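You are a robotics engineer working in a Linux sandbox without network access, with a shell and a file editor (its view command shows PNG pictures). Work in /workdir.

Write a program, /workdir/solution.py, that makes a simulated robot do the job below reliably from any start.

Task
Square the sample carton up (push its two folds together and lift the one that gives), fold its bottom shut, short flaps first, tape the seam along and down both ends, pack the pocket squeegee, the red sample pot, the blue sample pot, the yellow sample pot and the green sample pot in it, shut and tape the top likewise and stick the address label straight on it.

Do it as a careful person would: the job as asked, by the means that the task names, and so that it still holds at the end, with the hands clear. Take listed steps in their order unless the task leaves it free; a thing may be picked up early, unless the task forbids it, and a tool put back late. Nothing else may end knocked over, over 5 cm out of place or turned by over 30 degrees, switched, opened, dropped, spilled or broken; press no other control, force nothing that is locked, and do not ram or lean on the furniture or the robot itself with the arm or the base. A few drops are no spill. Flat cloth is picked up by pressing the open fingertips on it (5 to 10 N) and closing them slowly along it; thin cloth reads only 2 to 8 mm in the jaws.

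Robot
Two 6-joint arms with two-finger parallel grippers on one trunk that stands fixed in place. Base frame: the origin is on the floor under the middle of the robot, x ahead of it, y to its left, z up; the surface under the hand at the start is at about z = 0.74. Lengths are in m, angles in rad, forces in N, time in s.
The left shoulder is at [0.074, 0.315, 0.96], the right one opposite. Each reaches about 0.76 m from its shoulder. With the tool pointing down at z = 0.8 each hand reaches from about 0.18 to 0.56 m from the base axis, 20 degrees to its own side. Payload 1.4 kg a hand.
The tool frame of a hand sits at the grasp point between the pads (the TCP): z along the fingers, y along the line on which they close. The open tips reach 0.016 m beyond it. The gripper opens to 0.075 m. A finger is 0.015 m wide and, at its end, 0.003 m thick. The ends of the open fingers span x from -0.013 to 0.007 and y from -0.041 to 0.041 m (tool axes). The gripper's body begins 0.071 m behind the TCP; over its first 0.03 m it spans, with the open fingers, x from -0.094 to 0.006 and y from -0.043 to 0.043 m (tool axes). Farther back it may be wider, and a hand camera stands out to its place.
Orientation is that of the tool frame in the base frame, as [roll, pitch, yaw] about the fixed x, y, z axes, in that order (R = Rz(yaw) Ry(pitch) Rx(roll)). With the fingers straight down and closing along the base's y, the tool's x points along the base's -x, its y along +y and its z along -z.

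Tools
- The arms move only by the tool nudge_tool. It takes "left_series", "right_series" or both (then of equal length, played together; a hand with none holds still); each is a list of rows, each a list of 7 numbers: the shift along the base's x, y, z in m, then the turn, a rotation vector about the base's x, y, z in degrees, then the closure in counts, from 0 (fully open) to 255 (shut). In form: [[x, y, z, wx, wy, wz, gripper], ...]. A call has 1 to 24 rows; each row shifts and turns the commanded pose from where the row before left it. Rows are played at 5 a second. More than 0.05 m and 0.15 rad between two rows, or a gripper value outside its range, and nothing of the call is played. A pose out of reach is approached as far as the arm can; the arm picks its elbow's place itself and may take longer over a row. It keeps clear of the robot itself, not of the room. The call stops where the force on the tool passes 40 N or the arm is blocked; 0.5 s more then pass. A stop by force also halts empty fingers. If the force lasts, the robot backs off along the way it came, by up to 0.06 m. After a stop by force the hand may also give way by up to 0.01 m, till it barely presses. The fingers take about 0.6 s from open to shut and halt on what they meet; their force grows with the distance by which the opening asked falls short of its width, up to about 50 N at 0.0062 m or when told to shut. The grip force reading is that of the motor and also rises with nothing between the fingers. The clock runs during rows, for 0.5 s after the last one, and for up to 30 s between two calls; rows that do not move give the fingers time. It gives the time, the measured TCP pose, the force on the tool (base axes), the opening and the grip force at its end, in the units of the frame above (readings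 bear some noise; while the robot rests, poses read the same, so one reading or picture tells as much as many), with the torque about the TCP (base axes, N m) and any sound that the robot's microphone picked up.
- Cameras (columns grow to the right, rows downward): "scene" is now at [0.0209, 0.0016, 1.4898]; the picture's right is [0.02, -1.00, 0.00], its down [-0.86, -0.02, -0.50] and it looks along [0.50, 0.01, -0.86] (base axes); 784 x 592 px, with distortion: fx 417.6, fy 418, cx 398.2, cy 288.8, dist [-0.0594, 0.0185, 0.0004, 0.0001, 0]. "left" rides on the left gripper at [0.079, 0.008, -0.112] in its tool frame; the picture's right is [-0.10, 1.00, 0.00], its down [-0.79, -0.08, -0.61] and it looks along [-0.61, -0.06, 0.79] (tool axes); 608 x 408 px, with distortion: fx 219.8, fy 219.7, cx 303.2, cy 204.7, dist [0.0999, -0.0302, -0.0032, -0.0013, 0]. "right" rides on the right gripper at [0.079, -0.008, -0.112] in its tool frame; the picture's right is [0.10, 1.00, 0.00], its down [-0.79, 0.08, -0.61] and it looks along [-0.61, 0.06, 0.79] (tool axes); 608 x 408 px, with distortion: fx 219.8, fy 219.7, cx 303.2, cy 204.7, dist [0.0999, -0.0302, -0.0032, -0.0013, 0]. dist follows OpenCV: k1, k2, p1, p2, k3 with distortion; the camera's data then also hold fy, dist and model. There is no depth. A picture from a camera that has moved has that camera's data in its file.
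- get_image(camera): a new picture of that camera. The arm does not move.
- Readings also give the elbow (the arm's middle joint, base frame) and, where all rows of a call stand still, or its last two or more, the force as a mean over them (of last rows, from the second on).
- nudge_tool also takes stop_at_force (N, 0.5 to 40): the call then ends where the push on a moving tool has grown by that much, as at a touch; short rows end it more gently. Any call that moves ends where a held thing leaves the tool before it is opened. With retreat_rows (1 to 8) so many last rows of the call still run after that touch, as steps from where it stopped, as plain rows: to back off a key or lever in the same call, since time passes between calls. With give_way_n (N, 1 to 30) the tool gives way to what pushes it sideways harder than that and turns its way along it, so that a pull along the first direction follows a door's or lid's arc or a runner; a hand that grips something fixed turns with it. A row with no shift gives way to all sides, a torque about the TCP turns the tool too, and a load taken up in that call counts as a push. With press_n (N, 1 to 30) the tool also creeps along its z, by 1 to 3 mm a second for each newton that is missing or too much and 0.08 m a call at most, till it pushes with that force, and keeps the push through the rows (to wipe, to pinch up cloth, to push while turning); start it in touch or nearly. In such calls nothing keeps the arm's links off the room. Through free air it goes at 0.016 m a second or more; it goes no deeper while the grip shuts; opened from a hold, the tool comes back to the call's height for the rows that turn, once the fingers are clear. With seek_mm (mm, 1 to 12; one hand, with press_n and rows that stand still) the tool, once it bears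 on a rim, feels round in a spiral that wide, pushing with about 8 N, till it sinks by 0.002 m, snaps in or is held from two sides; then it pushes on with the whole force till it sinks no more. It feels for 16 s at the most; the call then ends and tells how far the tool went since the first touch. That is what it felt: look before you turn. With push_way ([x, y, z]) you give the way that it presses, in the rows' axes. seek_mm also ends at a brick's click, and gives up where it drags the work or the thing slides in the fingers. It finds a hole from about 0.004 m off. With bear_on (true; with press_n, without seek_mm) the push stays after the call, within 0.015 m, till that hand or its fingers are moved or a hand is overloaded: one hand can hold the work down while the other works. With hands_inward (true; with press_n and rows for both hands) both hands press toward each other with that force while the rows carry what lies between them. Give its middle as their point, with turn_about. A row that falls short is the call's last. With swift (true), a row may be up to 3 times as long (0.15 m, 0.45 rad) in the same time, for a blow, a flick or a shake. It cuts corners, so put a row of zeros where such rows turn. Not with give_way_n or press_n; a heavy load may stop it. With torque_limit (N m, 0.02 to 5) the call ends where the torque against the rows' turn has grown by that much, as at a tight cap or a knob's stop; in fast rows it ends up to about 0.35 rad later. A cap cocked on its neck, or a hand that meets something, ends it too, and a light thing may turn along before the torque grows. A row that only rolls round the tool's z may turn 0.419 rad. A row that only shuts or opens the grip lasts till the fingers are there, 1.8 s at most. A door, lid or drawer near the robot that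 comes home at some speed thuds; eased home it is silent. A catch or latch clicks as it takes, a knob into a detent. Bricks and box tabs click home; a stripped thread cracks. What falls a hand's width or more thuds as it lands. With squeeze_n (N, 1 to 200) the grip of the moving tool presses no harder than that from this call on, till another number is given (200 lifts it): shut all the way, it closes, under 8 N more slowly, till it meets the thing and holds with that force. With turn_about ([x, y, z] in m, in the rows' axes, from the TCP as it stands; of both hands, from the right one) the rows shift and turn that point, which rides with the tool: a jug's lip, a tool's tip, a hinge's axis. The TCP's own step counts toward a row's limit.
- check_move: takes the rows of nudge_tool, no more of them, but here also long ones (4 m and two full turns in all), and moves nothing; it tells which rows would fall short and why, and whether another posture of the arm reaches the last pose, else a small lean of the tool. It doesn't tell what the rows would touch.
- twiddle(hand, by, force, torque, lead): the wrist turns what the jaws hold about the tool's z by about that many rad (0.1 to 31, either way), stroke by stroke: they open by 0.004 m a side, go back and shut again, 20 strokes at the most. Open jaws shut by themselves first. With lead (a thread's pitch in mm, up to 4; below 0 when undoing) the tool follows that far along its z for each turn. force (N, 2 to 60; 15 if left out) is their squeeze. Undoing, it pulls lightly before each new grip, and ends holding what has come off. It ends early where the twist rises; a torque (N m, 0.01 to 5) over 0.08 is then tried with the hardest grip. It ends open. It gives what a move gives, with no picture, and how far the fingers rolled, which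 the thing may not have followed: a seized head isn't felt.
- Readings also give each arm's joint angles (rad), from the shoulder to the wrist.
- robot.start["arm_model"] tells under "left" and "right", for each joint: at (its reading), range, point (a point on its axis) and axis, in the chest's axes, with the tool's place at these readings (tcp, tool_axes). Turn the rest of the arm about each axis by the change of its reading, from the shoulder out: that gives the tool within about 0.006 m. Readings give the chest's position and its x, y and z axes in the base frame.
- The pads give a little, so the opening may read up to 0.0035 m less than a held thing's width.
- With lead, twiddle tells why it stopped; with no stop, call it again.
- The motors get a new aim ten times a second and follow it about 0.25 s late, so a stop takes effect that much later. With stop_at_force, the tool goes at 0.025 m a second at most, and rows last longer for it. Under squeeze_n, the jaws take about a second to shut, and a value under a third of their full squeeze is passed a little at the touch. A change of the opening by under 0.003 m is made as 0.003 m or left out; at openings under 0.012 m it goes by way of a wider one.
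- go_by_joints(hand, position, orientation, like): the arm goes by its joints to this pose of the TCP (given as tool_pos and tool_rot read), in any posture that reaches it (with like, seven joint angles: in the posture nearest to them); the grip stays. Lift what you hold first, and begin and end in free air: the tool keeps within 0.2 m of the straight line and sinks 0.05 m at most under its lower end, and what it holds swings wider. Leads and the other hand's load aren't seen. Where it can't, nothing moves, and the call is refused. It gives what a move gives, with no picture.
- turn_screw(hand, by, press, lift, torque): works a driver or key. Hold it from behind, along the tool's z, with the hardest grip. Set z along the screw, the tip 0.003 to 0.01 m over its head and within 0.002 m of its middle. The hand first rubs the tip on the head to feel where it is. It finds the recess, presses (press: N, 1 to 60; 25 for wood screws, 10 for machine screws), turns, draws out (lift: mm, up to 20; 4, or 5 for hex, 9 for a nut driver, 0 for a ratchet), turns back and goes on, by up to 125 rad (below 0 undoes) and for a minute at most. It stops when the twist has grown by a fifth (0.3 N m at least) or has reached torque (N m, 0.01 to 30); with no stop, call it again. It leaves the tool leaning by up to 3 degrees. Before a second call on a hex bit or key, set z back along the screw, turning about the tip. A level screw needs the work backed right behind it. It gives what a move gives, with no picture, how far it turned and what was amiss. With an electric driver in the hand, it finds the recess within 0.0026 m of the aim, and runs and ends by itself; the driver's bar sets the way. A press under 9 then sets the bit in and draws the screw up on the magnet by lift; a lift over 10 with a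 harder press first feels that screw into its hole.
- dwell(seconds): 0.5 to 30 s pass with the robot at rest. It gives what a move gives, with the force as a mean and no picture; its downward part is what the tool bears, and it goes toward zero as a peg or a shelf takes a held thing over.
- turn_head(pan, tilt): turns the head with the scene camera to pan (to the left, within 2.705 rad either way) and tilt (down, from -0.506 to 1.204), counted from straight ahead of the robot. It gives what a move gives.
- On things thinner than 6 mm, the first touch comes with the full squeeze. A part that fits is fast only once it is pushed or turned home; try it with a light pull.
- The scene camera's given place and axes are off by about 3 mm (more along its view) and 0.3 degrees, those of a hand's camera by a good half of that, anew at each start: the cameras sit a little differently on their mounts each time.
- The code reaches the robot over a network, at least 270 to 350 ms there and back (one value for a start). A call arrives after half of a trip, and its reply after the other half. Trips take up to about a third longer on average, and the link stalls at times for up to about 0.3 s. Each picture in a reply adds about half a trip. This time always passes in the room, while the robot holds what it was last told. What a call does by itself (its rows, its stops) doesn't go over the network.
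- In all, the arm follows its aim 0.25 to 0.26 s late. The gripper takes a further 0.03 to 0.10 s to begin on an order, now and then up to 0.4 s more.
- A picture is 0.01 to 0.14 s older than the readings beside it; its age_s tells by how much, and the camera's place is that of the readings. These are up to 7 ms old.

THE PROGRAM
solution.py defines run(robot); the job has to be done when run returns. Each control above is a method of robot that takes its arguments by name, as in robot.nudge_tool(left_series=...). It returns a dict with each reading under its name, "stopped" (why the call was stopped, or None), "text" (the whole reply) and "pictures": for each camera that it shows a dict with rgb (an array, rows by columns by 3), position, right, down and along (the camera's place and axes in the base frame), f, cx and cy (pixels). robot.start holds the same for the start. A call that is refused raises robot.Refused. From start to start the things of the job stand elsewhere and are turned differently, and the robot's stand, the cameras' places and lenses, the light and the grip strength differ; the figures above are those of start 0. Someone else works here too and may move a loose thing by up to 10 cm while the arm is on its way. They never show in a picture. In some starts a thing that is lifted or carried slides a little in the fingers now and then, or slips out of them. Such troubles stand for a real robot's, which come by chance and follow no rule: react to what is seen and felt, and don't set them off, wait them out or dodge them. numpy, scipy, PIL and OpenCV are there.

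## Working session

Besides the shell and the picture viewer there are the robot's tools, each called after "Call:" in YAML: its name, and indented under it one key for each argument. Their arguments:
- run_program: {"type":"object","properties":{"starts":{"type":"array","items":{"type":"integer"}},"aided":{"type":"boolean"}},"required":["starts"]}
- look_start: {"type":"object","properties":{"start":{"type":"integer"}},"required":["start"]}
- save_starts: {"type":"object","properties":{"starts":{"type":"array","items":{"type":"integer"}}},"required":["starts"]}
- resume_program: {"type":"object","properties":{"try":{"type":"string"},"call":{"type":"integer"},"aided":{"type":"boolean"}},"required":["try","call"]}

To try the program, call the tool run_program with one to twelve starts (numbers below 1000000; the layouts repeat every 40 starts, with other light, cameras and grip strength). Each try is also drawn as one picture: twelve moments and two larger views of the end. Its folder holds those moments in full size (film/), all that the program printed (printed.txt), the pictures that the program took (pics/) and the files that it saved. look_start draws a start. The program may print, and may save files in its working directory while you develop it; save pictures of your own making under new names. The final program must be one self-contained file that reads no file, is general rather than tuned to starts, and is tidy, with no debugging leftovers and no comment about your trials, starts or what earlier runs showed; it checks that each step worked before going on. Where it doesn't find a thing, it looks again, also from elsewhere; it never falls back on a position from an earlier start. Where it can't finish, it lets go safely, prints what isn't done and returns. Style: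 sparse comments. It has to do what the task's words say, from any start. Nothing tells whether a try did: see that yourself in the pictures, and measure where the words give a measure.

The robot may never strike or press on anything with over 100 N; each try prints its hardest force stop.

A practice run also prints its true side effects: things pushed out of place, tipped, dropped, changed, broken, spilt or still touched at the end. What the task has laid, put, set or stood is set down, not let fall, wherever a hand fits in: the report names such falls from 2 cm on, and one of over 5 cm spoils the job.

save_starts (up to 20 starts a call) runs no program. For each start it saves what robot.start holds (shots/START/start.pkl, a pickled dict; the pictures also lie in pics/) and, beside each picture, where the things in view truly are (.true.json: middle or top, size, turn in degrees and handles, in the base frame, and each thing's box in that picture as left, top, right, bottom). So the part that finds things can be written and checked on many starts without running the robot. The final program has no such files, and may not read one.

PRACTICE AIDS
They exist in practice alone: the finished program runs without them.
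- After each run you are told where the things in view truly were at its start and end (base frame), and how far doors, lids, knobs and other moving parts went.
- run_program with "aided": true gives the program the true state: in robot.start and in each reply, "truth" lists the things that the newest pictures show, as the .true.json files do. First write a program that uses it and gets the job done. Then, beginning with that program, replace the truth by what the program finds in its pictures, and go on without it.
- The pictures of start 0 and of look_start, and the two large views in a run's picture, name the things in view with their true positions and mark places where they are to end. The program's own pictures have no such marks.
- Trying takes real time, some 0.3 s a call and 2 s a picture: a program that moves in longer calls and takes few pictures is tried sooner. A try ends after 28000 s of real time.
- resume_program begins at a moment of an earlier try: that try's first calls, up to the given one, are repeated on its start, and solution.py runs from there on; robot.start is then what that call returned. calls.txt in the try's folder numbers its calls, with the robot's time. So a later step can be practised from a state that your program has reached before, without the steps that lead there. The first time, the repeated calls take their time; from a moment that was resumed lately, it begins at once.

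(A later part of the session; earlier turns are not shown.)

View /workdir/pics/b.png

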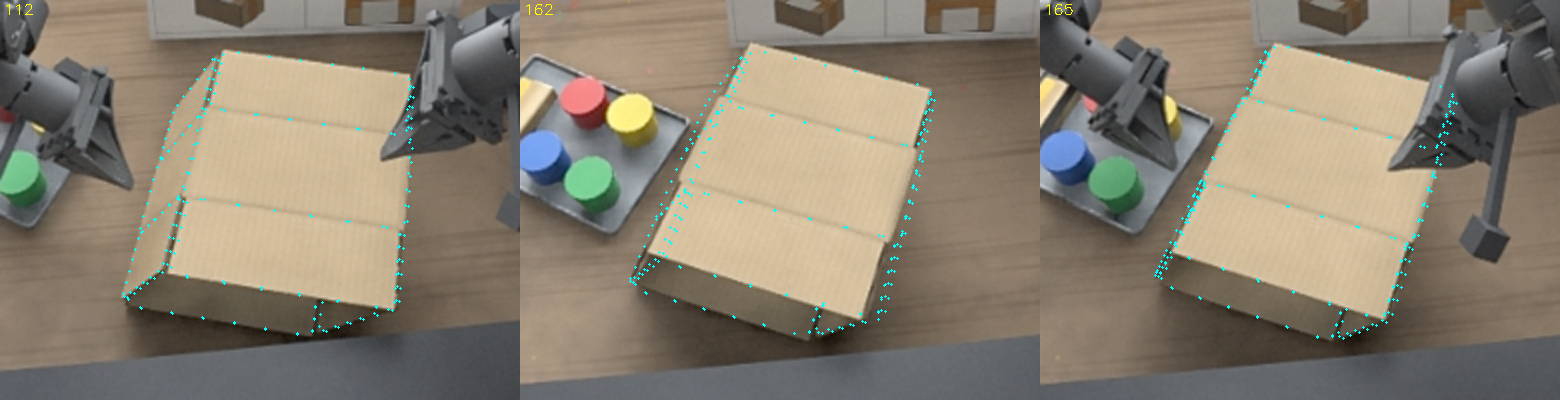

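```bash
cd /workdir/dev && wc -l *.py | tail -40; cat build.sh; cat job.py
```

```text
     6 g13.py
     9 g14.py
    27 g2.py
    27 g3.py
    10 g4.py
    13 g5.py
     8 g6.py
    26 g7.py
    31 g8.py
    14 g9.py
    14 h1.py
   689 job.py
    12 k1.py
    16 k2.py
    22 k3.py
    13 k4.py
    10 k5.py
   106 kin.py
    11 lay.py
    23 mont.py
    12 mv.py
    14 ot.py
     9 ov.py
    32 p1.py
    22 p2.py
    18 p3.py
     9 p4.py
    10 p5.py
    12 p6.py
   331 pack.py
   202 poses.py
   184 room.py
   234 see.py
    17 st.py
     2 sub.py
    11 x1.py
    21 x2.py
    10 x3.py
    10 zoom.py
  3389 total
#!/bin/bash
# build.sh [run step [stop]] : development build ; build.sh final
cd /workdir/dev; P="kin.py cam.py arms.py see.py find.py room.py poses.py job.py pack.py"
if [ "$1" = final ]; then cat $P > ../solution.py; else cat $P dbg.py > ../solution.py
[ -n "$2" ] && [ "$1" != - ] && { R=$(basename $(ls -d ../runs/$1* | head -1)); echo "RESUME = '$R', $2" >> ../solution.py; grep -h "^== $2 \|^== end" ../runs/$R/log.txt; }
[ -n "$3" ] && echo "STOP = $3" >> ../solution.py; [ -n "$4" ] && cat $4 >> ../solution.py; fi; python3 -m py_compile ../solution.py


SHAPES = {'tray': RIM, 'feeder': BERTH, 'gun': GUN, 'squeegee': SQUEEGEE, **dict.fromkeys(POTS, POT)}
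TAPING = vec(0.43, -0.1, -53)
PANS = -0.1, 0.15, -0.35


class Bench:
    """Finds the things and gets the hands and the carton to where a step needs them."""

    def __init__(self, robot):
        self.body = Body(robot)
        self.room = Room(self.body)
        self.things = self.room.things
        self.pan = self.view = self.seen = self.gun_home = None
        self.in_hand = self.upright = self.label_turn = self.grip_for_label = None
        self.packed, self.backdrops, self.loose = [], {}, {}
        self.rng = np.random.default_rng(0)

    @property
    def carton(self):
        return self.things['carton'][1]

    @property
    def roll(self):
        return self.things['carton'][0].roll

    def expect(self, spot=None, roll=None, walls=None, short=None, long=None):
        x = self.carton.copy()
        for part, value in ((np.s_[:3], spot), (3, walls), ([5, 7], short), ([4, 6], long)):
            if value is not None:
                x[part] = value
        self.things['carton'] = Carton(self.roll if roll is None else roll), x

    def rim(self, x):
        return axes_of(x, MIDDLE[self.roll] + 0.047)

    def top(self, x):
        return axes_of(x, MIDDLE[self.roll] + 0.053)

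    def look(self, pan=PANS[0]):
        if self.pan != pan:
            self.body.call('turn_head', pan=pan, tilt=1.0)
            self.pan = pan
        self.view = self.body.look()
        return self.view

    def park(self, *hands):
        goals = {h: PARK[h] for h in hands or SIDE if np.linalg.norm(self.body.aim(h)[0] - PARK[h][0]) > 0.02}
        if goals:
            self.room.travel(**goals)

    def views(self, h):
        """Pictures of one side of the table, from the head and then from that side's hand."""
        self.park(h)
        for pan in (0.4, 0.1, 0.7):
            yield self.look(pan * SIDE[h])
        for turn in (0, -30, 30):
            R = rot(Z, turn * SIDE[h] + 15 * (h == 'left') - 15)
            self.room.travel(**{h: (vec(0.06, 0.3 * SIDE[h], 1.0) + 0.27 * R[:, 0], R @ rot(Y, -5) @ DOWN)})
            yield self.body.look(h)

    def spot(self, view, name):
        pots = [self.things[colour][1] for colour in POTS if colour in self.things]
        if name in POTS:
            return find_pot(view, name, self.on_carton)
        if name == 'squeegee':
            return find_squeegee(view, pots, self.on_carton)
        if name == 'tray':
            return find_tray(view, self.things['squeegee'][1], pots) if 'squeegee' in self.things else None
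        return {'feeder': find_label, 'gun': find_gun}[name](view)

    def on_carton(self, point):
        return bool((abs((point - self.carton[:2]) @ rot(Z, self.carton[2])[:2, :2]) < (HALF_L, HALF_W)).all())

    def search(self, h, *names, also=()):
        missing = [*names, *also]
        for view in self.views(h):
            for name in list(missing):
                x = self.spot(view, name)
                if x is not None:
                    self.things[name] = SHAPES[name], x
                    missing.remove(name)
            if not set(missing) & set(names):
                return
        raise Trouble('not found: ' + ', '.join(name for name in names if name in missing))

    def calibrate(self):
        """Learns how the arms and cameras truly stand. Gives a new picture, if the carton lay still meanwhile."""
        body = self.body
        self.park()
        views = [self.look(pan) for pan in (0.4, -0.55, -0.1)]
        view, (flat, share) = max(((view, find_flat(view)) for view in views[::-1]), key=lambda seen: min(seen[1][1], 0.8))
        if share < 0.5:
            raise Trouble('the flat carton was not found')
        survey, good = Survey(body, view, flat), dict.fromkeys(SIDE, 0)
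        for other in views:
            if other is not view:
                survey.add(other)
        for h in SIDE:
            for pose in survey_poses(h, flat, self.room.judge(h, width=0.075), self.rng):
                self.room.travel(**{h: pose})
                good[h] += survey.add(body.look(h))
            self.park(h)
        flat = survey.finish()
        self.things['carton'] = Carton(0), flat_carton(flat)
        view = self.look()
        return view if min(good.values()) > 2 and np.abs((find_flat(view)[0] - flat) * vec(1, 1, 0.15)).max() < 0.004 else None

    def take_stock(self):
        view = self.calibrate() or self.calibrate() or self.calibrate()
        if view is None:
            raise Trouble('the hands could not be checked against the carton')
        self.room.edge = find_table_edge(view)
        self.backdrops = {pan: backdrop(view if pan == PANS[0] else self.look(pan), self.carton) for pan in PANS}
        poster = next((ends for ends in map(find_poster, self.backdrops.values()) if ends is not None), None)
        if poster is not None:
            self.room.add_poster(poster)
        self.search('left', *POTS, 'squeegee', 'tray')
        self.search('right', 'feeder', 'gun')
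        self.gun_home, self.room.unknown_below = self.things['gun'][1], TABLE
        self.park()
        self.see_carton()

    def locate(self, pan=PANS[0], walls=0.0, short=0.0, long=0.0):
        """The carton in a new picture, with its angles free by so much, and how well it fits."""
        view, (shape, x) = self.look(pan), self.things['carton']
        if x[3] < 3 and not walls:
            flat, share = find_flat(view)
            return flat_carton(flat), share + 0.06
        view.backdrop = self.backdrops[pan]
        others, angles = self.room.solids(['carton']), vec(walls, long, short, long, short)

        def likely(guess):
            rough = fit(view, shape, guess, (0.12, 0.12, 35, walls, 0, 0, 0, 0), others, 7200)[0]
            return fit(view, shape, rough, (0.012, 0.012, 5, *angles), others)
        states = [x]
        if walls and not shape.roll:
            states += [np.r_[x[:3], angle, x[4:]] for angle in (10, 35, 60, 88) if abs(angle - x[3]) > 12]
        for flap in np.flatnonzero(angles[1:]) + 4:
            states += [np.where(np.arange(8) == flap, angle, y) for y in states for angle in (5, 50) if abs(angle - x[flap]) > 22]
        fits = [fit(view, shape, x, (0.025, 0.025, 10, *angles), others, 2400 if any(angles) else 1200)] + [likely(y) for y in states]
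        trust = [(1.03 if y is fits[0][0] else 1) * (1.08 if abs(y - x)[3:].max() < 22 else 1) for y, _ in fits]
        x, share = fits[np.argmax(np.multiply(trust, [explained(view, shape, y, others) for y, _ in fits]))]
        if walls and x[3] > 45 and not shape.roll:
            x = fit(view, MOUTH, x, (0, 0, 0, *angles), others, 200)[0]
        return x, share

    def see_carton(self, **free):
        sightings = []
        for pan in PANS:
            sightings.append((*self.locate(pan, **free), pan, self.view))
            if sightings[-1][1] > 0.6:
                break
        x, share, *seen = max(sightings, key=lambda sighting: sighting[1])
        if share < 0.48:
            raise Trouble('the carton is not as it should be')
        self.things['carton'], self.seen = (self.things['carton'][0], x), seen
        return x

    def in_place(self):
        pan, before = self.seen
        view = self.look(pan)
        view.backdrop = before.backdrop
        return still_there(before, view, *self.things['carton']) > 0.45

    def ways_up(self, station, height, skip=()):
        return {h: way_up(self.room.judge(h, skip, self.body.opening(h), self.room.held[h]), pose, height) for h, pose in station.items()}

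    def descend(self, ways):
        self.body.move(**{h: way[-2::-1] for h, way in ways.items()}, step=0.025)
        self.body.settle(*ways)

    def rise(self, height, *hands, skip=()):
        self.body.relax(*hands)
        self.body.move(**{h: way[1:] for h, way in self.ways_up({h: self.body.aim(h) for h in hands}, height, skip).items()}, step=0.03)

    def begin(self, station, height, need=None, usual=None, **openings):
        """Brings the hands down to their first station at the carton, which is first put where the step has room."""
        for _ in range(4):
            if need:
                self.arrange(need, usual)
            poses = station(self.carton)
            self.body.jaws(rows=1, **{h: openings.get(h, 0) for h in poses})
            ways = self.ways_up(poses, height)
            self.room.travel(**{h: way[-1] for h, way in ways.items()})
            if self.in_place():
                self.descend(ways)
                return self.carton
            self.park(*ways)
            self.see_carton()
        raise Trouble('the carton does not stay in its place')

    def finish(self, height, **free):
        self.rise(height, *SIDE)
        self.park()
        return self.see_carton(**free)

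    def standing_room(self, roll, x, pressed=True):
        gap = Blocks(self.room.blocks(['carton']) + FULL_TRAY.blocks(self.things['tray'][1])).clearance(outline(roll, x))
        return min(gap, 3 * gap - 0.012, 0.5 * (x[0] - self.room.edge - (0.095 if roll % 180 and pressed else 0.05)))

    def clamp_pitch(self, roll, *spots):
        """The room that both hands have on the carton at these spots, and their best pitches."""
        best = dict.fromkeys(SIDE, (-1.0, 0))
        for pitch in (30, 45, 15, 58, 0, -15, 70):
            for h in SIDE:
                if best[h][0] < 0.012:
                    best[h] = max(best[h], (self.room.spare([{h: clamp(x, MIDDLE[roll], pitch, 0, 0.018)[h]} for x in spots]), pitch))
        rooms, pitches = zip(*best.values())
        return min(rooms), pitches

    def arrange(self, need, usual, pressed=True):
        """Puts the carton where a step has the room that it needs, near its usual spot."""
        upright = self.carton[3] > 45

        def worth(spot, clamped=upright):
            x = np.r_[spot, self.carton[3:]]
            room = min(self.standing_room(self.roll, x, pressed), 0.012)
            if room > -0.01:
                room = min(room, need(x), self.clamp_pitch(self.roll, x)[0] if clamped else 1.0)
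            return room - 0.0007 * (((spot - usual) / vec(0.08, 0.08, 12)) ** 2).sum() - 0.1 * (room < -0.01)
        if worth(self.carton[:3], False) > 0.008:
            return
        best = best_spot(worth, usual)
        for slack in (0.004, 0.006, 0.009):
            near = (abs(self.carton[:3] - best) < (0.006, 0.006, 2.5)).all() or worth(self.carton[:3], False) > worth(best) - slack
            if near or upright and self.clamp_pitch(self.roll, self.carton)[0] < -0.008:
                return
            (self.carry if upright else self.slide)(best)

    def sliding_way(self, x, spot):
        """Spots that lead the flat carton past the things beside it."""
        def leg(a, b):
            return np.linspace(a, b, int(max(np.linalg.norm((b - a)[:2]) / 0.02, abs(b - a)[2] / 8)) + 2)

        def room(way):
            rooms = [min(0.02, self.standing_room(0, np.r_[y, self.carton[3:]])) for y in way]
            return min(rooms) + 0.2 * np.mean(rooms) - 0.0002 * len(way)
        halfways = (x + (spot - x) * shares for shares in product((0, 0.5, 1), repeat=3))
        return max((np.r_[leg(x, halfway), leg(halfway, spot)[1:]] for halfway in halfways), key=room)

    def slide(self, spot):
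        body = self.body
        x = self.begin(lambda x: {h: dragging(h, x, x, 0, 0.015) for h in SIDE}, 0.08)[:3]
        body.move(**{h: [dragging(h, x, x, force) for force in (0, 6)] for h in SIDE}, step=0.008)
        off = {h: (body.pose(h)[0] - body.aim(h)[0]) * vec(1, 1, 0) for h in SIDE}
        way = [*self.sliding_way(x, spot), spot, spot]
        body.follow([{h: shifted(dragging(h, b, a, 6), off[h]) for h in SIDE} for a, b in zip(way, way[1:])], limit=5, yielding=SIDE, step=0.012)
        body.let_up(*SIDE)
        self.expect(spot)
        self.finish(0.07)

    def take(self, pitch, need=None, usual=None):
        height = MIDDLE[self.roll]
        x = self.begin(lambda x: clamp(x, height, pitch(x), 0, 0.02), 0.08, need, usual)
        self.body.through([clamp(x, height, pitch(x)), clamp(x, height, pitch(x), self.clamp_force())], step=0.008, rest=2)
        return x, pitch(x)

    def clamp_force(self):
        return 10 if self.packed else 6

    def put(self, spot, roll, pitch):
        height = MIDDLE[roll]
        self.body.through([clamp(spot, height - 0.002, pitch, self.clamp_force()), clamp(spot, height, pitch), clamp(spot, height, pitch, 0, 0.022)], step=0.008)
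        self.expect(spot, roll)
        self.finish(0.08)

    def carry(self, goal):
        """Carries the carton toward a spot, as far as the hands have room without a new hold."""
        x = self.carton[:3]
        enough = min(0.008, *(self.clamp_pitch(self.roll, y)[0] for y in (x, goal))) - 0.002
        spot = next((y for y in np.linspace(goal, x, 4)[:3] if self.clamp_pitch(self.roll, x, y)[0] > enough), (x + goal) / 2)
        x, pitch = self.take(lambda x: self.clamp_pitch(self.roll, x, spot)[1])
        height, force, weight = MIDDLE[self.roll] + 0.018, self.clamp_force(), 0.6 * len(self.packed)
        self.body.through([clamp(y, height, pitch, force, weight=weight) for y in np.linspace(x[:3], spot, 5)], step=0.012, turn=0.05)
        self.put(spot, self.roll, pitch)

    def roll_over(self):
        """Turns the carton a quarter turn forward between both hands."""
        roll, below, ahead = self.roll, MIDDLE[self.roll], FORWARD[self.roll]

        def station(x, spot, first, share, force=0.0):
            a = np.radians(88 * share)
            height = below * np.cos(a) + ahead * np.sin(a) + np.interp(share, (0, 0.7, 1), (0.02, 0.016, 0.006))
            return clamp(x[:3] + min(1.0, 2 * share) * (spot - x[:3]), height, first - 88 * share, force)

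        def first_pitch(x):
            return max((66, 58, 73), key=lambda p: min(0.01, self.room.spare([clamp(x, below, p, 0, 0.015)])))
< truncated lines 337-465 >
...    raise Trouble('the carton does not stay square')

    def fold_short(self):
        body, deepest, self.loose = self.body, {'left': 135, 'right': 118 if self.packed else 135}, {'short': 20}

        def station(x, share, first=-25, pushing=1.0):
            angles = {h: first + share * (deepest[h] - first) for h in SIDE}
            return {h: on_short_flap(h, self.rim(x), a, pushing * np.interp(a, (-5, 0, 30, 140), (0, 0.08, 0.2, 0.42))) for h, a in angles.items()}
        for _ in range(3):
            first = self.carton[[5, 7]].min() - 25
            x = self.begin(lambda x: station(x, 0, first, 0), 0.06, lambda x: self.room.spare([station(x, share) for share in (0, 0.4, 1)]), (0.41, -0.06, -88))
            body.through([station(x, share, first) for share in np.linspace(0.07, 1, 14)], step=0.012)
            self.look()
            body.wait(30)
            body.through([station(x, share, 55, max(0.0, 1.6 * share - 0.6)) for share in np.linspace(1, 0, 8)], step=0.015)
            self.expect(short=85)
            if self.finish(0.06, short=20)[[5, 7]].min() > 55:
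                return self.expect(short=88)
        raise Trouble('the short flaps do not stay down')

    def taping_room(self, x):
        top, r = self.top(x), ROLLER_RADIUS
        u, loads = top[1], (NOTHING, held_by((GRIP_AT, GRIP), GUN_BEADS))
        early = (WALL + 0.015, -0.055, 5), (WALL, 0.018, 8), (0.025, r, 15, -8 * Z)
        late = (-WALL - 0.008, r + 0.002, 33), (-WALL - 0.006, -0.012, 45), (-WALL, -0.058, 47, 4 * u), (-WALL - 0.02, -0.05, 32)
        return min(self.room.spare([{'left': on_seam(top, 18), 'right': rolling(top, *w)} for w in early], (0.036, 0.024), loads),
                   self.room.spare([{'left': on_corner(top, 12), 'right': rolling(top, *w)} for w in late], (0, 0.024), loads))

    def steadying(self):
        """The right hand's hold and opening while the far flap is folded. Over the goods it must keep the short flap down."""
        return (on_flap_root, 0.0) if self.packed else (astride_near_flap, 0.04)

    def folding_room(self, x):
        rim = self.rim(x)
        room = self.room.spare([{'left': on_far_flap(rim, -22), 'right': self.steadying()[0](rim, 1)}, {'left': on_far_flap(rim, 88, 0.6)},
                                {'left': holding_far_flap(rim, 88, 1.05), 'right': on_near_flap(rim, -22)}])
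        return min(room, 0.009 + 0.25 * self.taping_room(x))

    def crease(self, h, first, station):
        """Leads one hand's long flap shut. A station is made from the angle, the moment and the other hand's counterpush."""
        for angle in (-8, 0, 6, 13, 21, 29, 37, 46, 55, 64, 73, 81, 88):
            if angle > first - 12:
                moment = np.interp(angle, (-5, 0, 10, 35, 90), (0, 0.2, 0.4, 0.48, 0.46))
                self.body.move(**station(angle, moment, 14 * moment * np.cos(np.radians(angle))), step=0.012)
                self.body.correct(h, 5, False)

    def fold_far(self):
        """The right hand keeps the carton in place."""
        body, (hold, opening) = self.body, self.steadying()

        def station(x):
            return {'left': on_far_flap(self.rim(x), x[6] - 22), 'right': hold(self.rim(x), height=0.02)}
        x = self.begin(station, 0.07, self.folding_room, TAPING, right=opening)
        rim = self.rim(x)
        try:
            if opening:
                body.move(right=hold(rim), step=0.008)
                body.jaws(right=0.001)
            body.follow([{'right': hold(rim, share)} for share in (0.12, 0.55, 1)], limit=4, yielding=['right'], step=0.008)
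            self.crease('left', x[6], lambda a, moment, push: {'left': on_far_flap(rim, a, moment), 'right': hold(rim, 1, push)})
            self.look()
            body.wait(8)
            body.relax('left')
            body.move(left=[on_far_flap(rim, a, max(0, a - 55) / 90) for a in (88, 78, 68, 58, 48, 30)], step=0.012)
        finally:
            body.let_up(*SIDE)
            body.jaws(right=opening)
        body.move(right=shifted(body.aim('right'), 0.025 * Z), step=0.012)
        self.expect(long=(x[4], 48))

    def fold_near(self):
        """The left hand keeps the carton in place and the far flap down."""
        body = self.body
        x = self.begin(lambda x: {'left': holding_far_flap(self.rim(x), x[6] - 16), 'right': on_near_flap(self.rim(x), x[4] - 22)}, 0.05, self.folding_room, TAPING)
        rim = self.rim(x)
        body.follow([{'left': holding_far_flap(rim, x[6] + share * (88 - x[6]), 0.52 * share)} for share in (0, 0.25, 0.5, 0.75, 1)], limit=4, step=0.012)
        body.follow([{'left': holding_far_flap(rim, 88, moment)} for moment in (0.8, 1.05)], limit=4, yielding=['left'], step=0.012)
        self.crease('right', x[4], lambda a, moment, push: {'left': holding_far_flap(rim, 88, 1.05, push), 'right': on_near_flap(rim, a, moment)})
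        self.look()
        body.wait(30)
        body.relax(*SIDE)
        body.through([{'left': holding_far_flap(rim, a, max(0, a - 55) / 90), 'right': on_near_flap(rim, a, max(0, a - 55) / 90)} for a in (88, 78, 68, 58, 48, 36)], step=0.012)
        self.expect(long=52)

    def fold_long(self):
        self.loose = {'long': 16}
        for _ in range(5):
            (self.fold_far if self.carton[6] < 32 else self.fold_near)()
            if self.finish(0.06, long=16)[[4, 6]].min() > 40:
                return
        raise Trouble('the long flaps do not stay down')

    def close_look(self, h, name, least):
        """A thing's place, turn and height as the hand above it sees them."""
        view, (shape, x), others = self.body.look(h), self.things[name], self.room.solids([name])
        fits = [fit(view, shape, (*x, 0), (span, span, 6 * (name not in POTS), 0.008), others, 2400) for span in (0.006, 0.013, 0.02)]
        return surest(fits, least * (0.83 if name == 'squeegee' else 1))

    def hover(self, h, name, grasp, opening):
        """Lowers an open hand round a thing after a close look at it."""
        least = 0.8
        for _ in range(5):
            shape, x = self.things[name]
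            pose = grasp(x)
            self.body.jaws(**{h: opening}, rows=1)
            ways = self.ways_up({h: pose}, 0.085, [name])
            self.room.travel(**{h: ways[h][-1]})
            seen = self.close_look(h, name, least)
            if seen is not None:
                self.things[name] = shape, seen[:3]
                turn, o = rot(Z, seen[2] - x[2]), standing_at(x)[0] - (seen[3] - np.clip(seen[3], -0.004, 0.003)) * Z
                way = [(standing_at(seen)[0] + turn @ (p - o), turn @ R) for p, R in ways[h]]
                if np.linalg.norm(seen[:2] - x[:2]) > 0.005 and min(self.body.margin(h, pose) for pose in way[:3]) < 0.07:
                    continue
                self.descend({h: way[1:]})
                self.descend({h: way[:2]})
                return way[0]
            self.search(h, name)
            if np.linalg.norm((self.things[name][1] - x)[:2]) < 0.008:
                least -= 0.3
        raise Trouble(f'the {name} is not where it was seen')

    def lift_gun(self, grasp):
        body = self.body
        for _ in range(3):
            pose = self.hover('right', 'gun', grasp, 0.06)
            body.jaws(right=0, rows=5)
            if 0.017 < body.width('right') < 0.03:
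                x = self.things.pop('gun')[1]
                o, G = standing_at(x)
                self.room.held['right'] = held_by(pose, carried(GUN_BEADS, o + GUN_HEIGHT * Z, G))
                body.load['right'] = 3.7, (o + G @ vec(0.015, 0, GUN_HEIGHT) - pose[0]) @ pose[1]
                return x
            body.jaws(right=0.06)
            self.rise(0.09, 'right')
            self.search('right', 'gun')
        raise Trouble('the tape gun could not be gripped')

    def lay_gun(self, x, pose):
        body = self.body
        body.move(right=shifted(pose, 0.012 * Z), step=0.02)
        body.settle('right')
        body.move(right=pose, step=0.008)
        body.load['right'], self.room.held['right'], self.things['gun'] = (0.0, np.zeros(3)), NOTHING, (GUN, x)
        body.move(right=pose)
        body.jaws(right=0.06)
        self.rise(0.09, 'right', skip=['gun'])

    @staticmethod
    def turned_gun(x, yaw):
        return vec(*x[:2] + ((rot(Z, x[2]) - rot(Z, yaw)) @ HUB)[:2], yaw)

    def wrist_turn(self, x):
        """How far the gun must be turned for the hand to take it with the camera toward its nose."""
        return next((turn for turn in range(0, 60, 2) if self.body.margin('right', on_handle(self.turned_gun(x, x[2] + turn))) > 0.09), 0)

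    def turn_gun(self, yaw):
        ends = self.things['gun'][1], self.turned_gun(self.things['gun'][1], yaw)
        grip = max((rot(Y, -pitch) @ DOWN for pitch in (5, 15, 25, 35)), key=lambda g: min(0.2, *(self.body.margin('right', on_handle(y, grip=g)) for y in ends)))
        x = self.lift_gun(lambda x: on_handle(x, grip=grip))
        way = [self.turned_gun(x, a) for a in np.linspace(x[2], yaw, 5)]
        self.body.move(right=[shifted(on_handle(y, grip=grip), 0.015 * Z) for y in way], step=0.015, turn=0.06)
        self.lay_gun(way[-1], on_handle(way[-1], grip=grip))

    def take_gun(self):
        x = self.things['gun'][1]
        if self.wrist_turn(x) > 8:
            self.turn_gun(x[2] + self.wrist_turn(x))
        self.lift_gun(lambda x: on_handle(x, self.wrist_turn(x)))
        self.room.held['right'] = held_by((GRIP_AT, GRIP), GUN_BEADS)
        self.rise(0.12, 'right')

    def return_gun(self):
        x = self.turned_gun(self.gun_home, self.gun_home[2] + self.wrist_turn(self.gun_home))
        ways = self.ways_up({'right': shifted(on_handle(x), 0.012 * Z)}, 0.11)
        self.room.travel(right=ways['right'][-1])
        self.body.move(right=ways['right'][:0:-1], step=0.025)
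        self.lay_gun(x, on_handle(x))

    def hold_seam(self):
        """Presses both long flaps shut with the left hand. Gives its pose for a push along the seam."""
        body = self.body
        top = self.top(self.begin(lambda x: {'left': on_seam(self.top(x), 0, 0.055)}, 0.04, left=0.07))
        body.follow([{'left': on_seam(top, force, z)} for force, z in ((1, 0.032), (4, 0.022), (8, 0.012), (14, 0.002))], limit=3, step=0.012)
        body.jaws(left=0.036)
        body.relax('left')
        body.move(left=on_seam(top, 18), step=0.012)
        p, R = body.pose('left')

        def brace(push):
            return pressing((p, R), push * top[1] - 18 * Z, p + R @ PAD_EDGE)
        body.move(left=brace(0), step=0.012)
        self.expect(long=90)
        return brace

    def glide(self, top, *way):
        """Takes the gun through the air, round an edge of the carton."""
        self.body.relax('right')
        self.body.move(right=[rolling(top, *w) for w in way], step=0.01, turn=0.05)
        self.body.settle('right')

    def roll_tape(self, top, *way):
        """Rolls the gun on the carton. Gives how far the roller stands from its aim at the end."""
        for w in way:
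            self.body.follow([{'right': rolling(top, *w)}], limit=6, yielding=['right'], step=0.008, turn=0.05)
            lag = roller_of(self.body.pose('right')) - roller_of(self.body.aim('right'))
            if abs(lag[2]) > 0.03 or self.body.width('right') < 0.012:
                raise Trouble('the tape gun lost its way on the carton')
        return lag

    def start_tape(self, top, brace):
        """Sticks the tape's end to the right wall and rolls it up. Gives the carton's top as the roller felt it."""
        body, u = self.body, top[1]
        self.room.travel(right=rolling(top, WALL + 0.02, 0.05, 5))
        for force, lean in ((6, 5), (8, -3), (9, 1)):
            self.glide(top, (WALL + 0.012, -0.056, lean))
            self.roll_tape(top, (WALL, -0.056, lean, -2 * u))
            body.heard = ''
            body.move(left=brace(0.7 * force), right=rolling(top, WALL, -0.056, lean, -force * u), step=0.008)
            off = self.roll_tape(top, *[(WALL, z, lean, -force * u) for z in (-0.045, -0.033, -0.021, -0.011)]) @ u
            top = (top[0] + (off - np.clip(off, -0.005, 0.005)) * u, *top[1:])
            body.relax('right')
            body.move(left=brace(0), right=rolling(top, WALL + 0.003, -0.007, lean), step=0.01)
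            if 'rip' in body.heard:
                return top
            self.glide(top, (WALL + 0.012, -0.011, 5))
        raise Trouble('the tape does not stick')

    def lay_tape(self, top):
        body, u, r = self.body, top[1], ROLLER_RADIUS

        def along(*places):
            return [(s, r, np.interp(s, (-0.1, -0.02, 0.025, 0.1), (32, 20, 15, 12)), -np.interp(s, (-0.1, -0.06), (6, 8)) * Z) for s in places]
        self.glide(top, (WALL + 0.002, 0.018, 8), (HALF_L - 0.01, 0.018, 12))
        self.roll_tape(top, (HALF_L - 0.011, r, 12, -3 * Z), *along(0.095, 0.078, 0.06, 0.042, 0.025))
        body.move(left=[(*body.aim('left'), 0.15 * body.goal['left'][2]), shifted(on_seam(top, 0, 0.025), -0.025 * u)], step=0.012)
        body.jaws(left=0, rows=1)
        body.move(left=[on_corner(top, 0, 0.03), on_corner(top, 0, 0.012)], step=0.02)
        body.settle('left')
        body.follow([{'left': on_corner(top, force)} for force in (3, 8, 14)], limit=3, yielding=['left'], step=0.012)
        self.roll_tape(top, *along(0.02, 0, -0.02, -0.04, -0.06, -0.08, -0.095))
        self.glide(top, (-0.098, r + 0.002, 32), (-0.105, r + 0.008, 32), (-WALL - 0.008, r + 0.002, 33))
        self.glide(top, (-WALL - 0.008, -0.002, 38), (-WALL - 0.006, -0.012, 45))
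        self.roll_tape(top, (-WALL, -0.012, 46, 2 * u), *[(-WALL, z, 47, 4 * u) for z in (-0.014, -0.024, -0.036, -0.048, -0.058)])
        body.heard = ''
        for lean in (42, 37, 32, 28, 24):
            if lean > 35 or 'snap' not in body.heard:
                self.roll_tape(top, (-WALL, -0.058, lean, 4 * u))
        body.relax('right')
        body.move(right=[rolling(top, *w) for w in ((-WALL - 0.002, -0.058, 32), (-WALL - 0.02, -0.05, 30), (-WALL - 0.02, 0, 22), (-WALL - 0.015, 0.06, 15))], step=0.012)
        body.move(right=rolling(top, 0.15, 0.07, 10))

    def is_taped(self):
        c, u, w = self.top(self.see_carton())
        end = c - (HALF_L + 0.002) * u
        return taped_share(self.seen[1], c - 0.09 * u, c + 0.09 * u, w) > 0.6 and taped_share(self.seen[1], end - 0.015 * Z, end - 0.04 * Z, w) > 0.2

    def tape(self):
        self.loose = {'long': 16}
        for _ in range(2):
            self.arrange(self.taping_room, TAPING)
            self.take_gun()
            self.see_carton()
            brace = self.hold_seam()
            self.lay_tape(self.start_tape(self.top(self.see_carton()), brace))
            self.body.let_up('left')
            self.rise(0.07, 'left')
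            self.return_gun()
            self.park()
            if self.is_taped():
                return self.expect(short=90)
        raise Trouble('the tape does not lie on the seam')
```

```bash
cd /workdir/dev && cat pack.py
```

```text
PINCH = vec(-0.003, 0, 0.008)
FLOOR = 0.008
# The hand's pitch in taking each thing, and its stations along the carton's floor: along, across, turn, roll, pitch.
# The hand just fits between the flaps. The red pot sweeps the squeegee to the left end.
SLOTS = {'squeegee': (7, [(0.016, 0, 10, 8, 11)]),
         'red': (6, [(0.06, 0, 0, 0, 30), (0.045, 0, 0, 0, 21), (0.03, 0, 0, 0, 12), (0.011, 0, 0, 0, 3), (0.013, 0.034, 0, 16, 4)]),
         'blue': (6, [(0.058, -0.008, 0, 0, 30), (0.045, -0.022, 0, -8, 21), (0.03, -0.036, 0, -17, 13), (0.011, -0.036, 0, -16, 4)]),
         'yellow': (42, [(0.072, 0.004, 0, 0, 44), (0.076, 0.04, 12, 14, 45)]),
         'green': (42, [(0.074, -0.022, -8, -10, 45)])}
LABEL_BEADS = np.concatenate([beads((0.02, y, -0.01), (0.075, y, -0.062), 0.012, 4) for y in (-0.03, 0, 0.03)])


def tilted(turn, roll, pitch):
    return rot(Z, turn) @ rot(X, roll) @ rot(Y, -pitch) @ DOWN


def aligned(name, x, turn):
    """The thing's place with the turn that it takes on between jaws of that turn."""
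    return vec(x[0], x[1], turn if name in POTS else turn + (x[2] - turn + 90) // 180 * 180)


def gripping(name, x, turn, roll, pitch):
    o, C = standing_at(x)
    R = tilted(turn, roll, pitch)
    if name in POTS:
        return o + 0.037 * Z - R @ PINCH, R
    ahead = C[:, 0] * np.sign(C[:, 0] @ rot(Z, turn)[:, 0])
    return o + 0.033 * ahead + (0.016 + 0.03 * abs(R[2, 1])) * Z - R @ PINCH, R


def beads_of(name, x):
    return carried(POT_BEADS if name in POTS else SQUEEGEE_BEADS, *standing_at(x))


class Job(Folder):
    """Packs and labels the carton."""

    def plan_grip(self, name, x, pitch):
        """The hand's turn, roll and pitch for a thing, as near to that pitch as there is room, and that room."""
        room = self.room.judge('left', [name], 0.068)

        def worth(d):
            askew = abs(aligned(name, x, d[0])[2] - x[2]) % 360 if name not in POTS else 0.0
            askew = min(askew, 360 - askew)
            pose = gripping(name, x, *d)
            margin = min(self.body.margin('left', shifted(pose, d * X)) for d in (0, 0.008))
            return (min(room(pose), 0.006) - 0.06 * max(0, 0.25 - margin) - 0.00002 * (abs(d[2] - pitch) + askew + 3 * abs(d[1]))
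                    - 0.0005 * (max(0, abs(d[2] - pitch) - 12) / 8 + max(0, askew - 20) + max(0, abs(d[1]) - 15)))
        turns = range(-110, 111, 20) if name in POTS else (x[2] + 90) % 180 - 90 + vec(-180, 0, 180)
        radial = heading(-homeward('left', x))
        starts = sorted(((t, 0, p) for t in turns for p in (pitch, pitch + 12, 30)), key=lambda d: 1e-6 * abs(d[0] - radial) - worth(d))
        best = max((climb(worth, d, (15, 5, 8), 90, 0.0059) for d in starts[:2]), key=worth)
        return best, room(gripping(name, x, *best))

    def pick(self, name, pitch):
        """Lifts a thing with the left hand. Gives the hand's angles, or nothing if the thing did not come along."""
        body, plans = self.body, []

        def grasp(x):
            plans.append(self.plan_grip(name, x, pitch)[0])
            return gripping(name, x, *plans[-1])
        pose = self.hover('left', name, grasp, 0.068)
        body.jaws(left=0, rows=7, squeeze_n=14)
        x = aligned(name, self.things.pop(name)[1], plans[-1][0])
        self.room.held['left'] = held_by(pose, beads_of(name, x))
        self.in_hand, self.upright = (name, plans[-1]), pose[1].T @ rot(Z, x[2])
        self.rise(0.08, 'left', skip=['tray'])
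        return plans[-1] if self.has_hold() else None

    def has_hold(self):
        if 0.044 < self.body.width('left') < 0.062:
            return True
        self.in_hand, self.room.held['left'] = None, NOTHING
        return False

    def release(self, opening):
        self.body.jaws(left=opening)
        self.in_hand, self.room.held['left'] = None, NOTHING

    def bring_near(self, name, angles, pitch):
        """Sets the held thing down where the hand can take it anew at that pitch."""
        room, load, spots = self.room.judge('left', width=0.068), self.room.held['left'], []
        blocks = Blocks(self.room.blocks())
        for reach in np.arange(0.28, 0.5, 0.025):
            for turn in range(-50, 61, 6):
                x = vec(*vec(0.06, 0.3) + reach * rot(Z, turn)[:2, 0], turn)
                gaps = blocks.clearance(beads_of(name, x)) - 0.01, 0.3 * (x[0] - self.room.edge - 0.05)
                if min(gaps) > 0:
                    spots.append((min(*gaps, room(gripping(name, x, turn, *angles[1:])), room(gripping(name, x, turn, 0, pitch)), 0.015) - 0.00002 * abs(turn), x))
        if not spots:
            raise Trouble(f'no free place to take the {name} anew')
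        x = max(spots, key=lambda spot: spot[0])[1]
        pose = shifted(gripping(name, x, x[2], *angles[1:]), -0.003 * Z)
        ways = self.ways_up({'left': pose}, 0.085)
        self.room.travel(left=ways['left'][-1])
        if self.has_hold():
            self.descend({'left': ways['left'][1:]})
            self.body.move(left=pose, step=0.008)
            self.things[name] = SHAPES[name], vec(*(pose[0] + pose[1] @ load[:, :3].mean(0))[:2], heading((pose[1] @ self.upright)[:, 0]))
            self.release(0.068)
            self.rise(0.08, 'left', skip=[name])
            return True
        return False

    def floor_stations(self, name, x):
        o, C = standing_at(x)
        poses = []
        for along, across, *angles in SLOTS[name][1]:
            R = C @ tilted(*angles)
            balls = carried(self.room.held['left'], np.zeros(3), R)
            p = o + C @ vec(along, across, 0) - R @ PINCH
            poses.append((vec(p[0], p[1], TABLE + FLOOR - (balls[:, 2] - balls[:, 3]).min()), R))
        return poses

    def way_out(self, x, pose):
        """Poses that lead up out of the carton: straight past the things in it, then as the flaps leave room."""
        room = self.room.judge('left', ['carton'], 0.062, self.room.held['left'], WELL.blocks(x[:3]))
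        return [pose, shifted(pose, 0.025 * Z)] + way_up(room, shifted(pose, 0.05 * Z), 0.14, PINCH, 0.02)

    def lower_in(self, name):
        """Brings the held thing down to the carton's floor. Gives its stations there, or nothing if the way is blocked."""
        body = self.body
        floor = self.floor_stations(name, self.carton)
        way = self.way_out(self.carton, shifted(floor[0], 0.004 * Z))
        self.room.travel(left=way[-1])
        if not self.has_hold() or not self.in_place():
            return None
        body.settle('left')
        for k in (5, 3, 2, 1, 0):
            body.move(left=way[k:][-2::-1] if k == 5 else way[k:k + 1], step=0.012)
            if body.pose('left')[0][2] - way[k][0][2] > 0.011 or not self.has_hold():
                body.relax('left')
                body.move(left=way[k + 1:], step=0.025)
                return None
            if k > 1:
                body.settle('left', tries=1)
        return floor

    def put_in(self, name):
        body = self.body
        for _ in range(3):
            floor = self.lower_in(name)
            if floor:
                body.move(left=[shifted(pose, 0.003 * Z) for pose in floor] + floor[-1:], step=0.006, turn=0.05, rest=2)
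                self.release(0.062)
                body.move(left=self.way_out(self.carton, floor[-1])[1:], step=0.02)
                self.packed.append(name)
                body.look('left')
            self.park('left')
            self.see_carton()
            if floor or not self.has_hold():
                return bool(floor)
            if self.packing_room(self.carton) < -0.005:
                break
        raise Trouble(f'the {name} does not go into the carton')

    def packing_room(self, x):
        o, C = standing_at(x)
        poses = [touch(o + C @ vec(s, w, height), C @ tilted(0, 470 * w, pitch))
                 for s, w, height, pitch in ((0.016, 0, 0.012, 11), (0.012, 0, 0.1, 3), (0.013, 0.034, 0.09, 4), (0.013, -0.034, 0.09, 4), (0.08, 0, 0.03, 45))]
        return self.room.spare([{'left': pose} for pose in poses])

    def spread(self):
        """Bends the short flaps outward, so that the hand does not land on their edges."""
        body, self.loose = self.body, {'short': 16}

        def station(x, angle, moment=0.0):
            return {h: inside_short_flap(h, self.rim(x), angle, moment) for h in SIDE}
        x = self.begin(lambda x: station(x, 14), 0.05, lambda x: self.room.spare([station(x, a) for a in (14, -55)]), (0.39, -0.05, -85))
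        body.through([station(x, a, np.interp(-a, (-5, 0, 30, 55), (0, 0.08, 0.2, 0.25))) for a in np.linspace(5, -55, 7)], step=0.012)
        body.wait(6)
        body.through([station(x, a, moment) for a, moment in ((-45, 0.15), (-30, 0.05), (-15, 0), (0, 0))], step=0.012)
        self.expect(short=-25)
        if self.finish(0.05, walls=2, short=12)[[5, 7]].max() > -8:
            raise Trouble('the top flaps do not stay open')

    def pack(self, name):
        pitch = SLOTS[name][0]
        self.arrange(self.packing_room, (0.38, -0.025, -76), pressed=False)
        for _ in range(6):
            self.search('left', name, also=[other for other in POTS if other in self.things and other != name])
            angles = self.pick(name, pitch)
            if angles is None:
                continue
            if abs(angles[2] - pitch) > 11 or abs(angles[1]) > 8:
                self.bring_near(name, angles, pitch)
            elif self.put_in(name):
                return self.body.jaws(left=0, rows=1, squeeze_n=200)
        raise Trouble(f'the {name} could not be packed')

    def label_grip(self, x, more=()):
        """The room for the hand at the label's end, and its dip and turn."""
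        o, C = standing_at(x)
        room = self.room.judge('right', ['feeder', 'carton'], 0.03, more=[FEEDER.blocks(x)[0], *more])
        options = [(min(0.008, *(room(pinching(o + 0.075 * Z - back * C[:, 1], C[:, 1], dip, turn)) for back in (0.043, 0.088)))
                    - 0.00005 * (abs(dip - 28) + abs(turn - 9)), dip, turn) for dip in (28, 36, 44) for turn in (9, 0, 22, -12)]
        return max(options)

    def label_place(self, x):
        c, u, w = self.top(x)
        return c - 0.029 * w, u

    def labelling_room(self, x):
        middle, u = self.label_place(x)
        o, C = standing_at(self.things['feeder'][1])
        _, dip, turn = self.grip_for_label
        hand = np.concatenate(arm_beads('right', pinching(o + 0.075 * Z - 0.07 * C[:, 1], C[:, 1], dip, turn), 0.03))
        stations = [{'right': laying(middle, -u, 0.075, turn)}, {'right': shifted(laying(middle, -u, 0.008, turn), 0.03 * u)},
                    {h: on_label(h, middle, u, 0.05, 5) for h in SIDE}]
        return min(self.room.spare(stations, (0.045, 0.045)), Blocks(Carton(270).blocks(x)).clearance(hand) - 0.01)

    def peel(self):
        body = self.body
        for _ in range(3):
            self.search('right', 'feeder')
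            x = self.things['feeder'][1]
            (o, C), (_, dip, turn) = standing_at(x), self.label_grip(x, Carton(270).blocks(self.carton))
            along, end = C[:, 1], o + 0.075 * Z - 0.043 * C[:, 1]
            body.jaws(right=0.04, rows=1)
            ways = self.ways_up({'right': pinching(end - 0.03 * along, along, dip, turn)}, 0.08)
            self.room.travel(right=ways['right'][-1])
            if paper_share(body.look('right'), o + 0.075 * Z, 0.04 * along, 0.022 * C[:, 0]) > 0.4:
                break
        self.descend(ways)
        body.move(right=pinching(end, along, dip, turn), step=0.01)
        body.settle('right')
        body.jaws(right=0)
        self.label_turn, self.room.held['right'] = turn, held_by(pinching(np.zeros(3), X, 25, turn), LABEL_BEADS)
        pull = (0.012, 0.003), (0.03, 0.012), (0.045, 0.04), (0.045, 0.08)
        body.move(right=[pinching(end - back * along + up * Z, along, dip, turn) for back, up in pull], step=0.006)
        body.move(right=pinching(end - 0.045 * along + 0.16 * Z, along, 30, turn), step=0.015)

    def lay_label(self, middle, u):
        self.body.move(right=[laying(middle, -u, height, self.label_turn) for height in (0.062, 0.045, 0.025, 0.008)], step=0.006)

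    def leave_label(self, middle, u):
        """Draws the open fingers off the label's end."""
        self.body.jaws(right=0.012)
        turn, self.label_turn, self.room.held['right'] = self.label_turn, None, NOTHING
        self.body.move(right=[shifted(laying(middle, -u, height, turn), back * u) for height, back in ((0.01, 0.03), (0.05, 0.035))], step=0.008)

    def smooth_label(self, middle, u):
        """The left hand holds the label down while the right one lets go; then both stroke it from the middle out."""
        body = self.body
        body.jaws(left=0.045, rows=1)
        self.room.held['right'] = NOTHING
        self.room.travel(left=on_label('left', middle, u, 0.02, 0, 0.07))
        body.move(left=on_label('left', middle, u, 0.02, 0, 0.015))
        body.settle('left')
        body.follow([{'left': on_label('left', middle, u, 0.02, force)} for force in (2, 5)], limit=4, yielding=['left'], step=0.008)
        self.leave_label(middle, u)
        body.jaws(right=0.045, rows=1)
        body.move(right=[on_label('right', middle, u, 0.03, 0, 0.06), on_label('right', middle, u, 0.012, 0, 0.02)], step=0.025)
        body.settle('right')
        strokes = (0.02, 0.012), (0.025, 0.025), (0.038, 0.038), (0.052, 0.052)
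        body.follow([{h: on_label(h, middle, u, along, 5) for h, along in zip(SIDE, both)} for both in strokes], limit=4, yielding=SIDE, step=0.008)
        body.let_up(*SIDE)

    def label(self):
        def over(x):
            middle, u = self.label_place(x)
            return {'right': laying(middle, -u, 0.08, self.label_turn)}
        if self.label_turn is None:
            self.grip_for_label = self.label_grip(self.things['feeder'][1])
            self.arrange(self.labelling_room, (0.41, -0.06, -90))
            self.peel()
        middle, u = self.label_place(self.begin(over, 0.04))
        if paper_share(self.look(), middle - 0.02 * u + 0.04 * Z, 0.02 * (u + Z), 0.02 * cross(Z, u)) < 0.2:
            self.label_turn, self.room.held['right'] = None, NOTHING
            raise Trouble('the label did not come along')
        self.lay_label(middle, u)
        self.smooth_label(middle, u)
        middle, u = self.label_place(self.finish(0.06))
        if paper_share(self.seen[1], middle, 0.045 * u, 0.028 * cross(Z, u)) < 0.5:
            raise Trouble('the label does not lie in its place')

    def lay_down(self):
        if self.in_hand and self.has_hold():
            self.bring_near(*self.in_hand, SLOTS[self.in_hand[0]][0])
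        if self.body.load['right'][0]:
            self.return_gun()

    def return_label(self):
        if self.label_turn is not None:
            o, C = standing_at(self.things['feeder'][1])
            self.room.travel(right=laying(o + 0.075 * Z, C[:, 1], 0.09, self.label_turn))
            self.lay_label(o + 0.075 * Z, -C[:, 1])
            self.leave_label(o + 0.075 * Z, -C[:, 1])

    def let_go(self, for_good):
        """Takes the hands off the work and lays down what they hold."""
        busy = [h for h in SIDE if self.body.pose(h)[0][2] < PARK[h][0][2] - 0.02 or self.body.goal[h][2].any()]
        lift = [lambda: self.body.let_up(*busy), lambda: self.rise(0.08, *busy)]
        for action in lift * bool(busy) + [self.lay_down] + [self.return_label] * for_good + [self.park, self.park]:
            try:
                action()
            except (Trouble, self.body.robot.Refused):
                continue

    def attempt(self, step):
        """Does a step, if need be anew from where the things then stand."""
        self.loose = {}
        for tries_left in (3, 2, 1, 0):
            try:
                if tries_left < 3 and self.seen:
                    self.see_carton(**self.loose)
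                return step()
            except (Trouble, self.body.robot.Refused):
                self.let_go(not tries_left)
                if not tries_left:
                    raise

    def steps(self):
        closing = [('fold the short {} flaps', self.fold_short), ('fold the long {} flaps', self.fold_long), ('tape the {}', self.tape)]
        return ([('look round', self.take_stock), ('square the carton', self.square_up), ('turn it bottom up', lambda: self.roll_to(90))]
                + [(text.format('bottom'), step) for text, step in closing] + [('stand it upright', lambda: self.roll_to(270)), ('open its top', self.spread)]
                + [(f'pack the {name}' + ' pot' * (name in POTS), lambda name=name: self.pack(name)) for name in SLOTS]
                + [(text.format('top'), step) for text, step in closing] + [('stick the label on', self.label)])


def run(robot):
    job = Job(robot)
    steps = job.steps()
    for i, (_, step) in enumerate(steps):
        try:
            job.attempt(step)
        except (Trouble, robot.Refused) as trouble:
            print(f'Stopped, as {trouble}. Not done:', '; '.join(text for text, _ in steps[i:]))
            return
```

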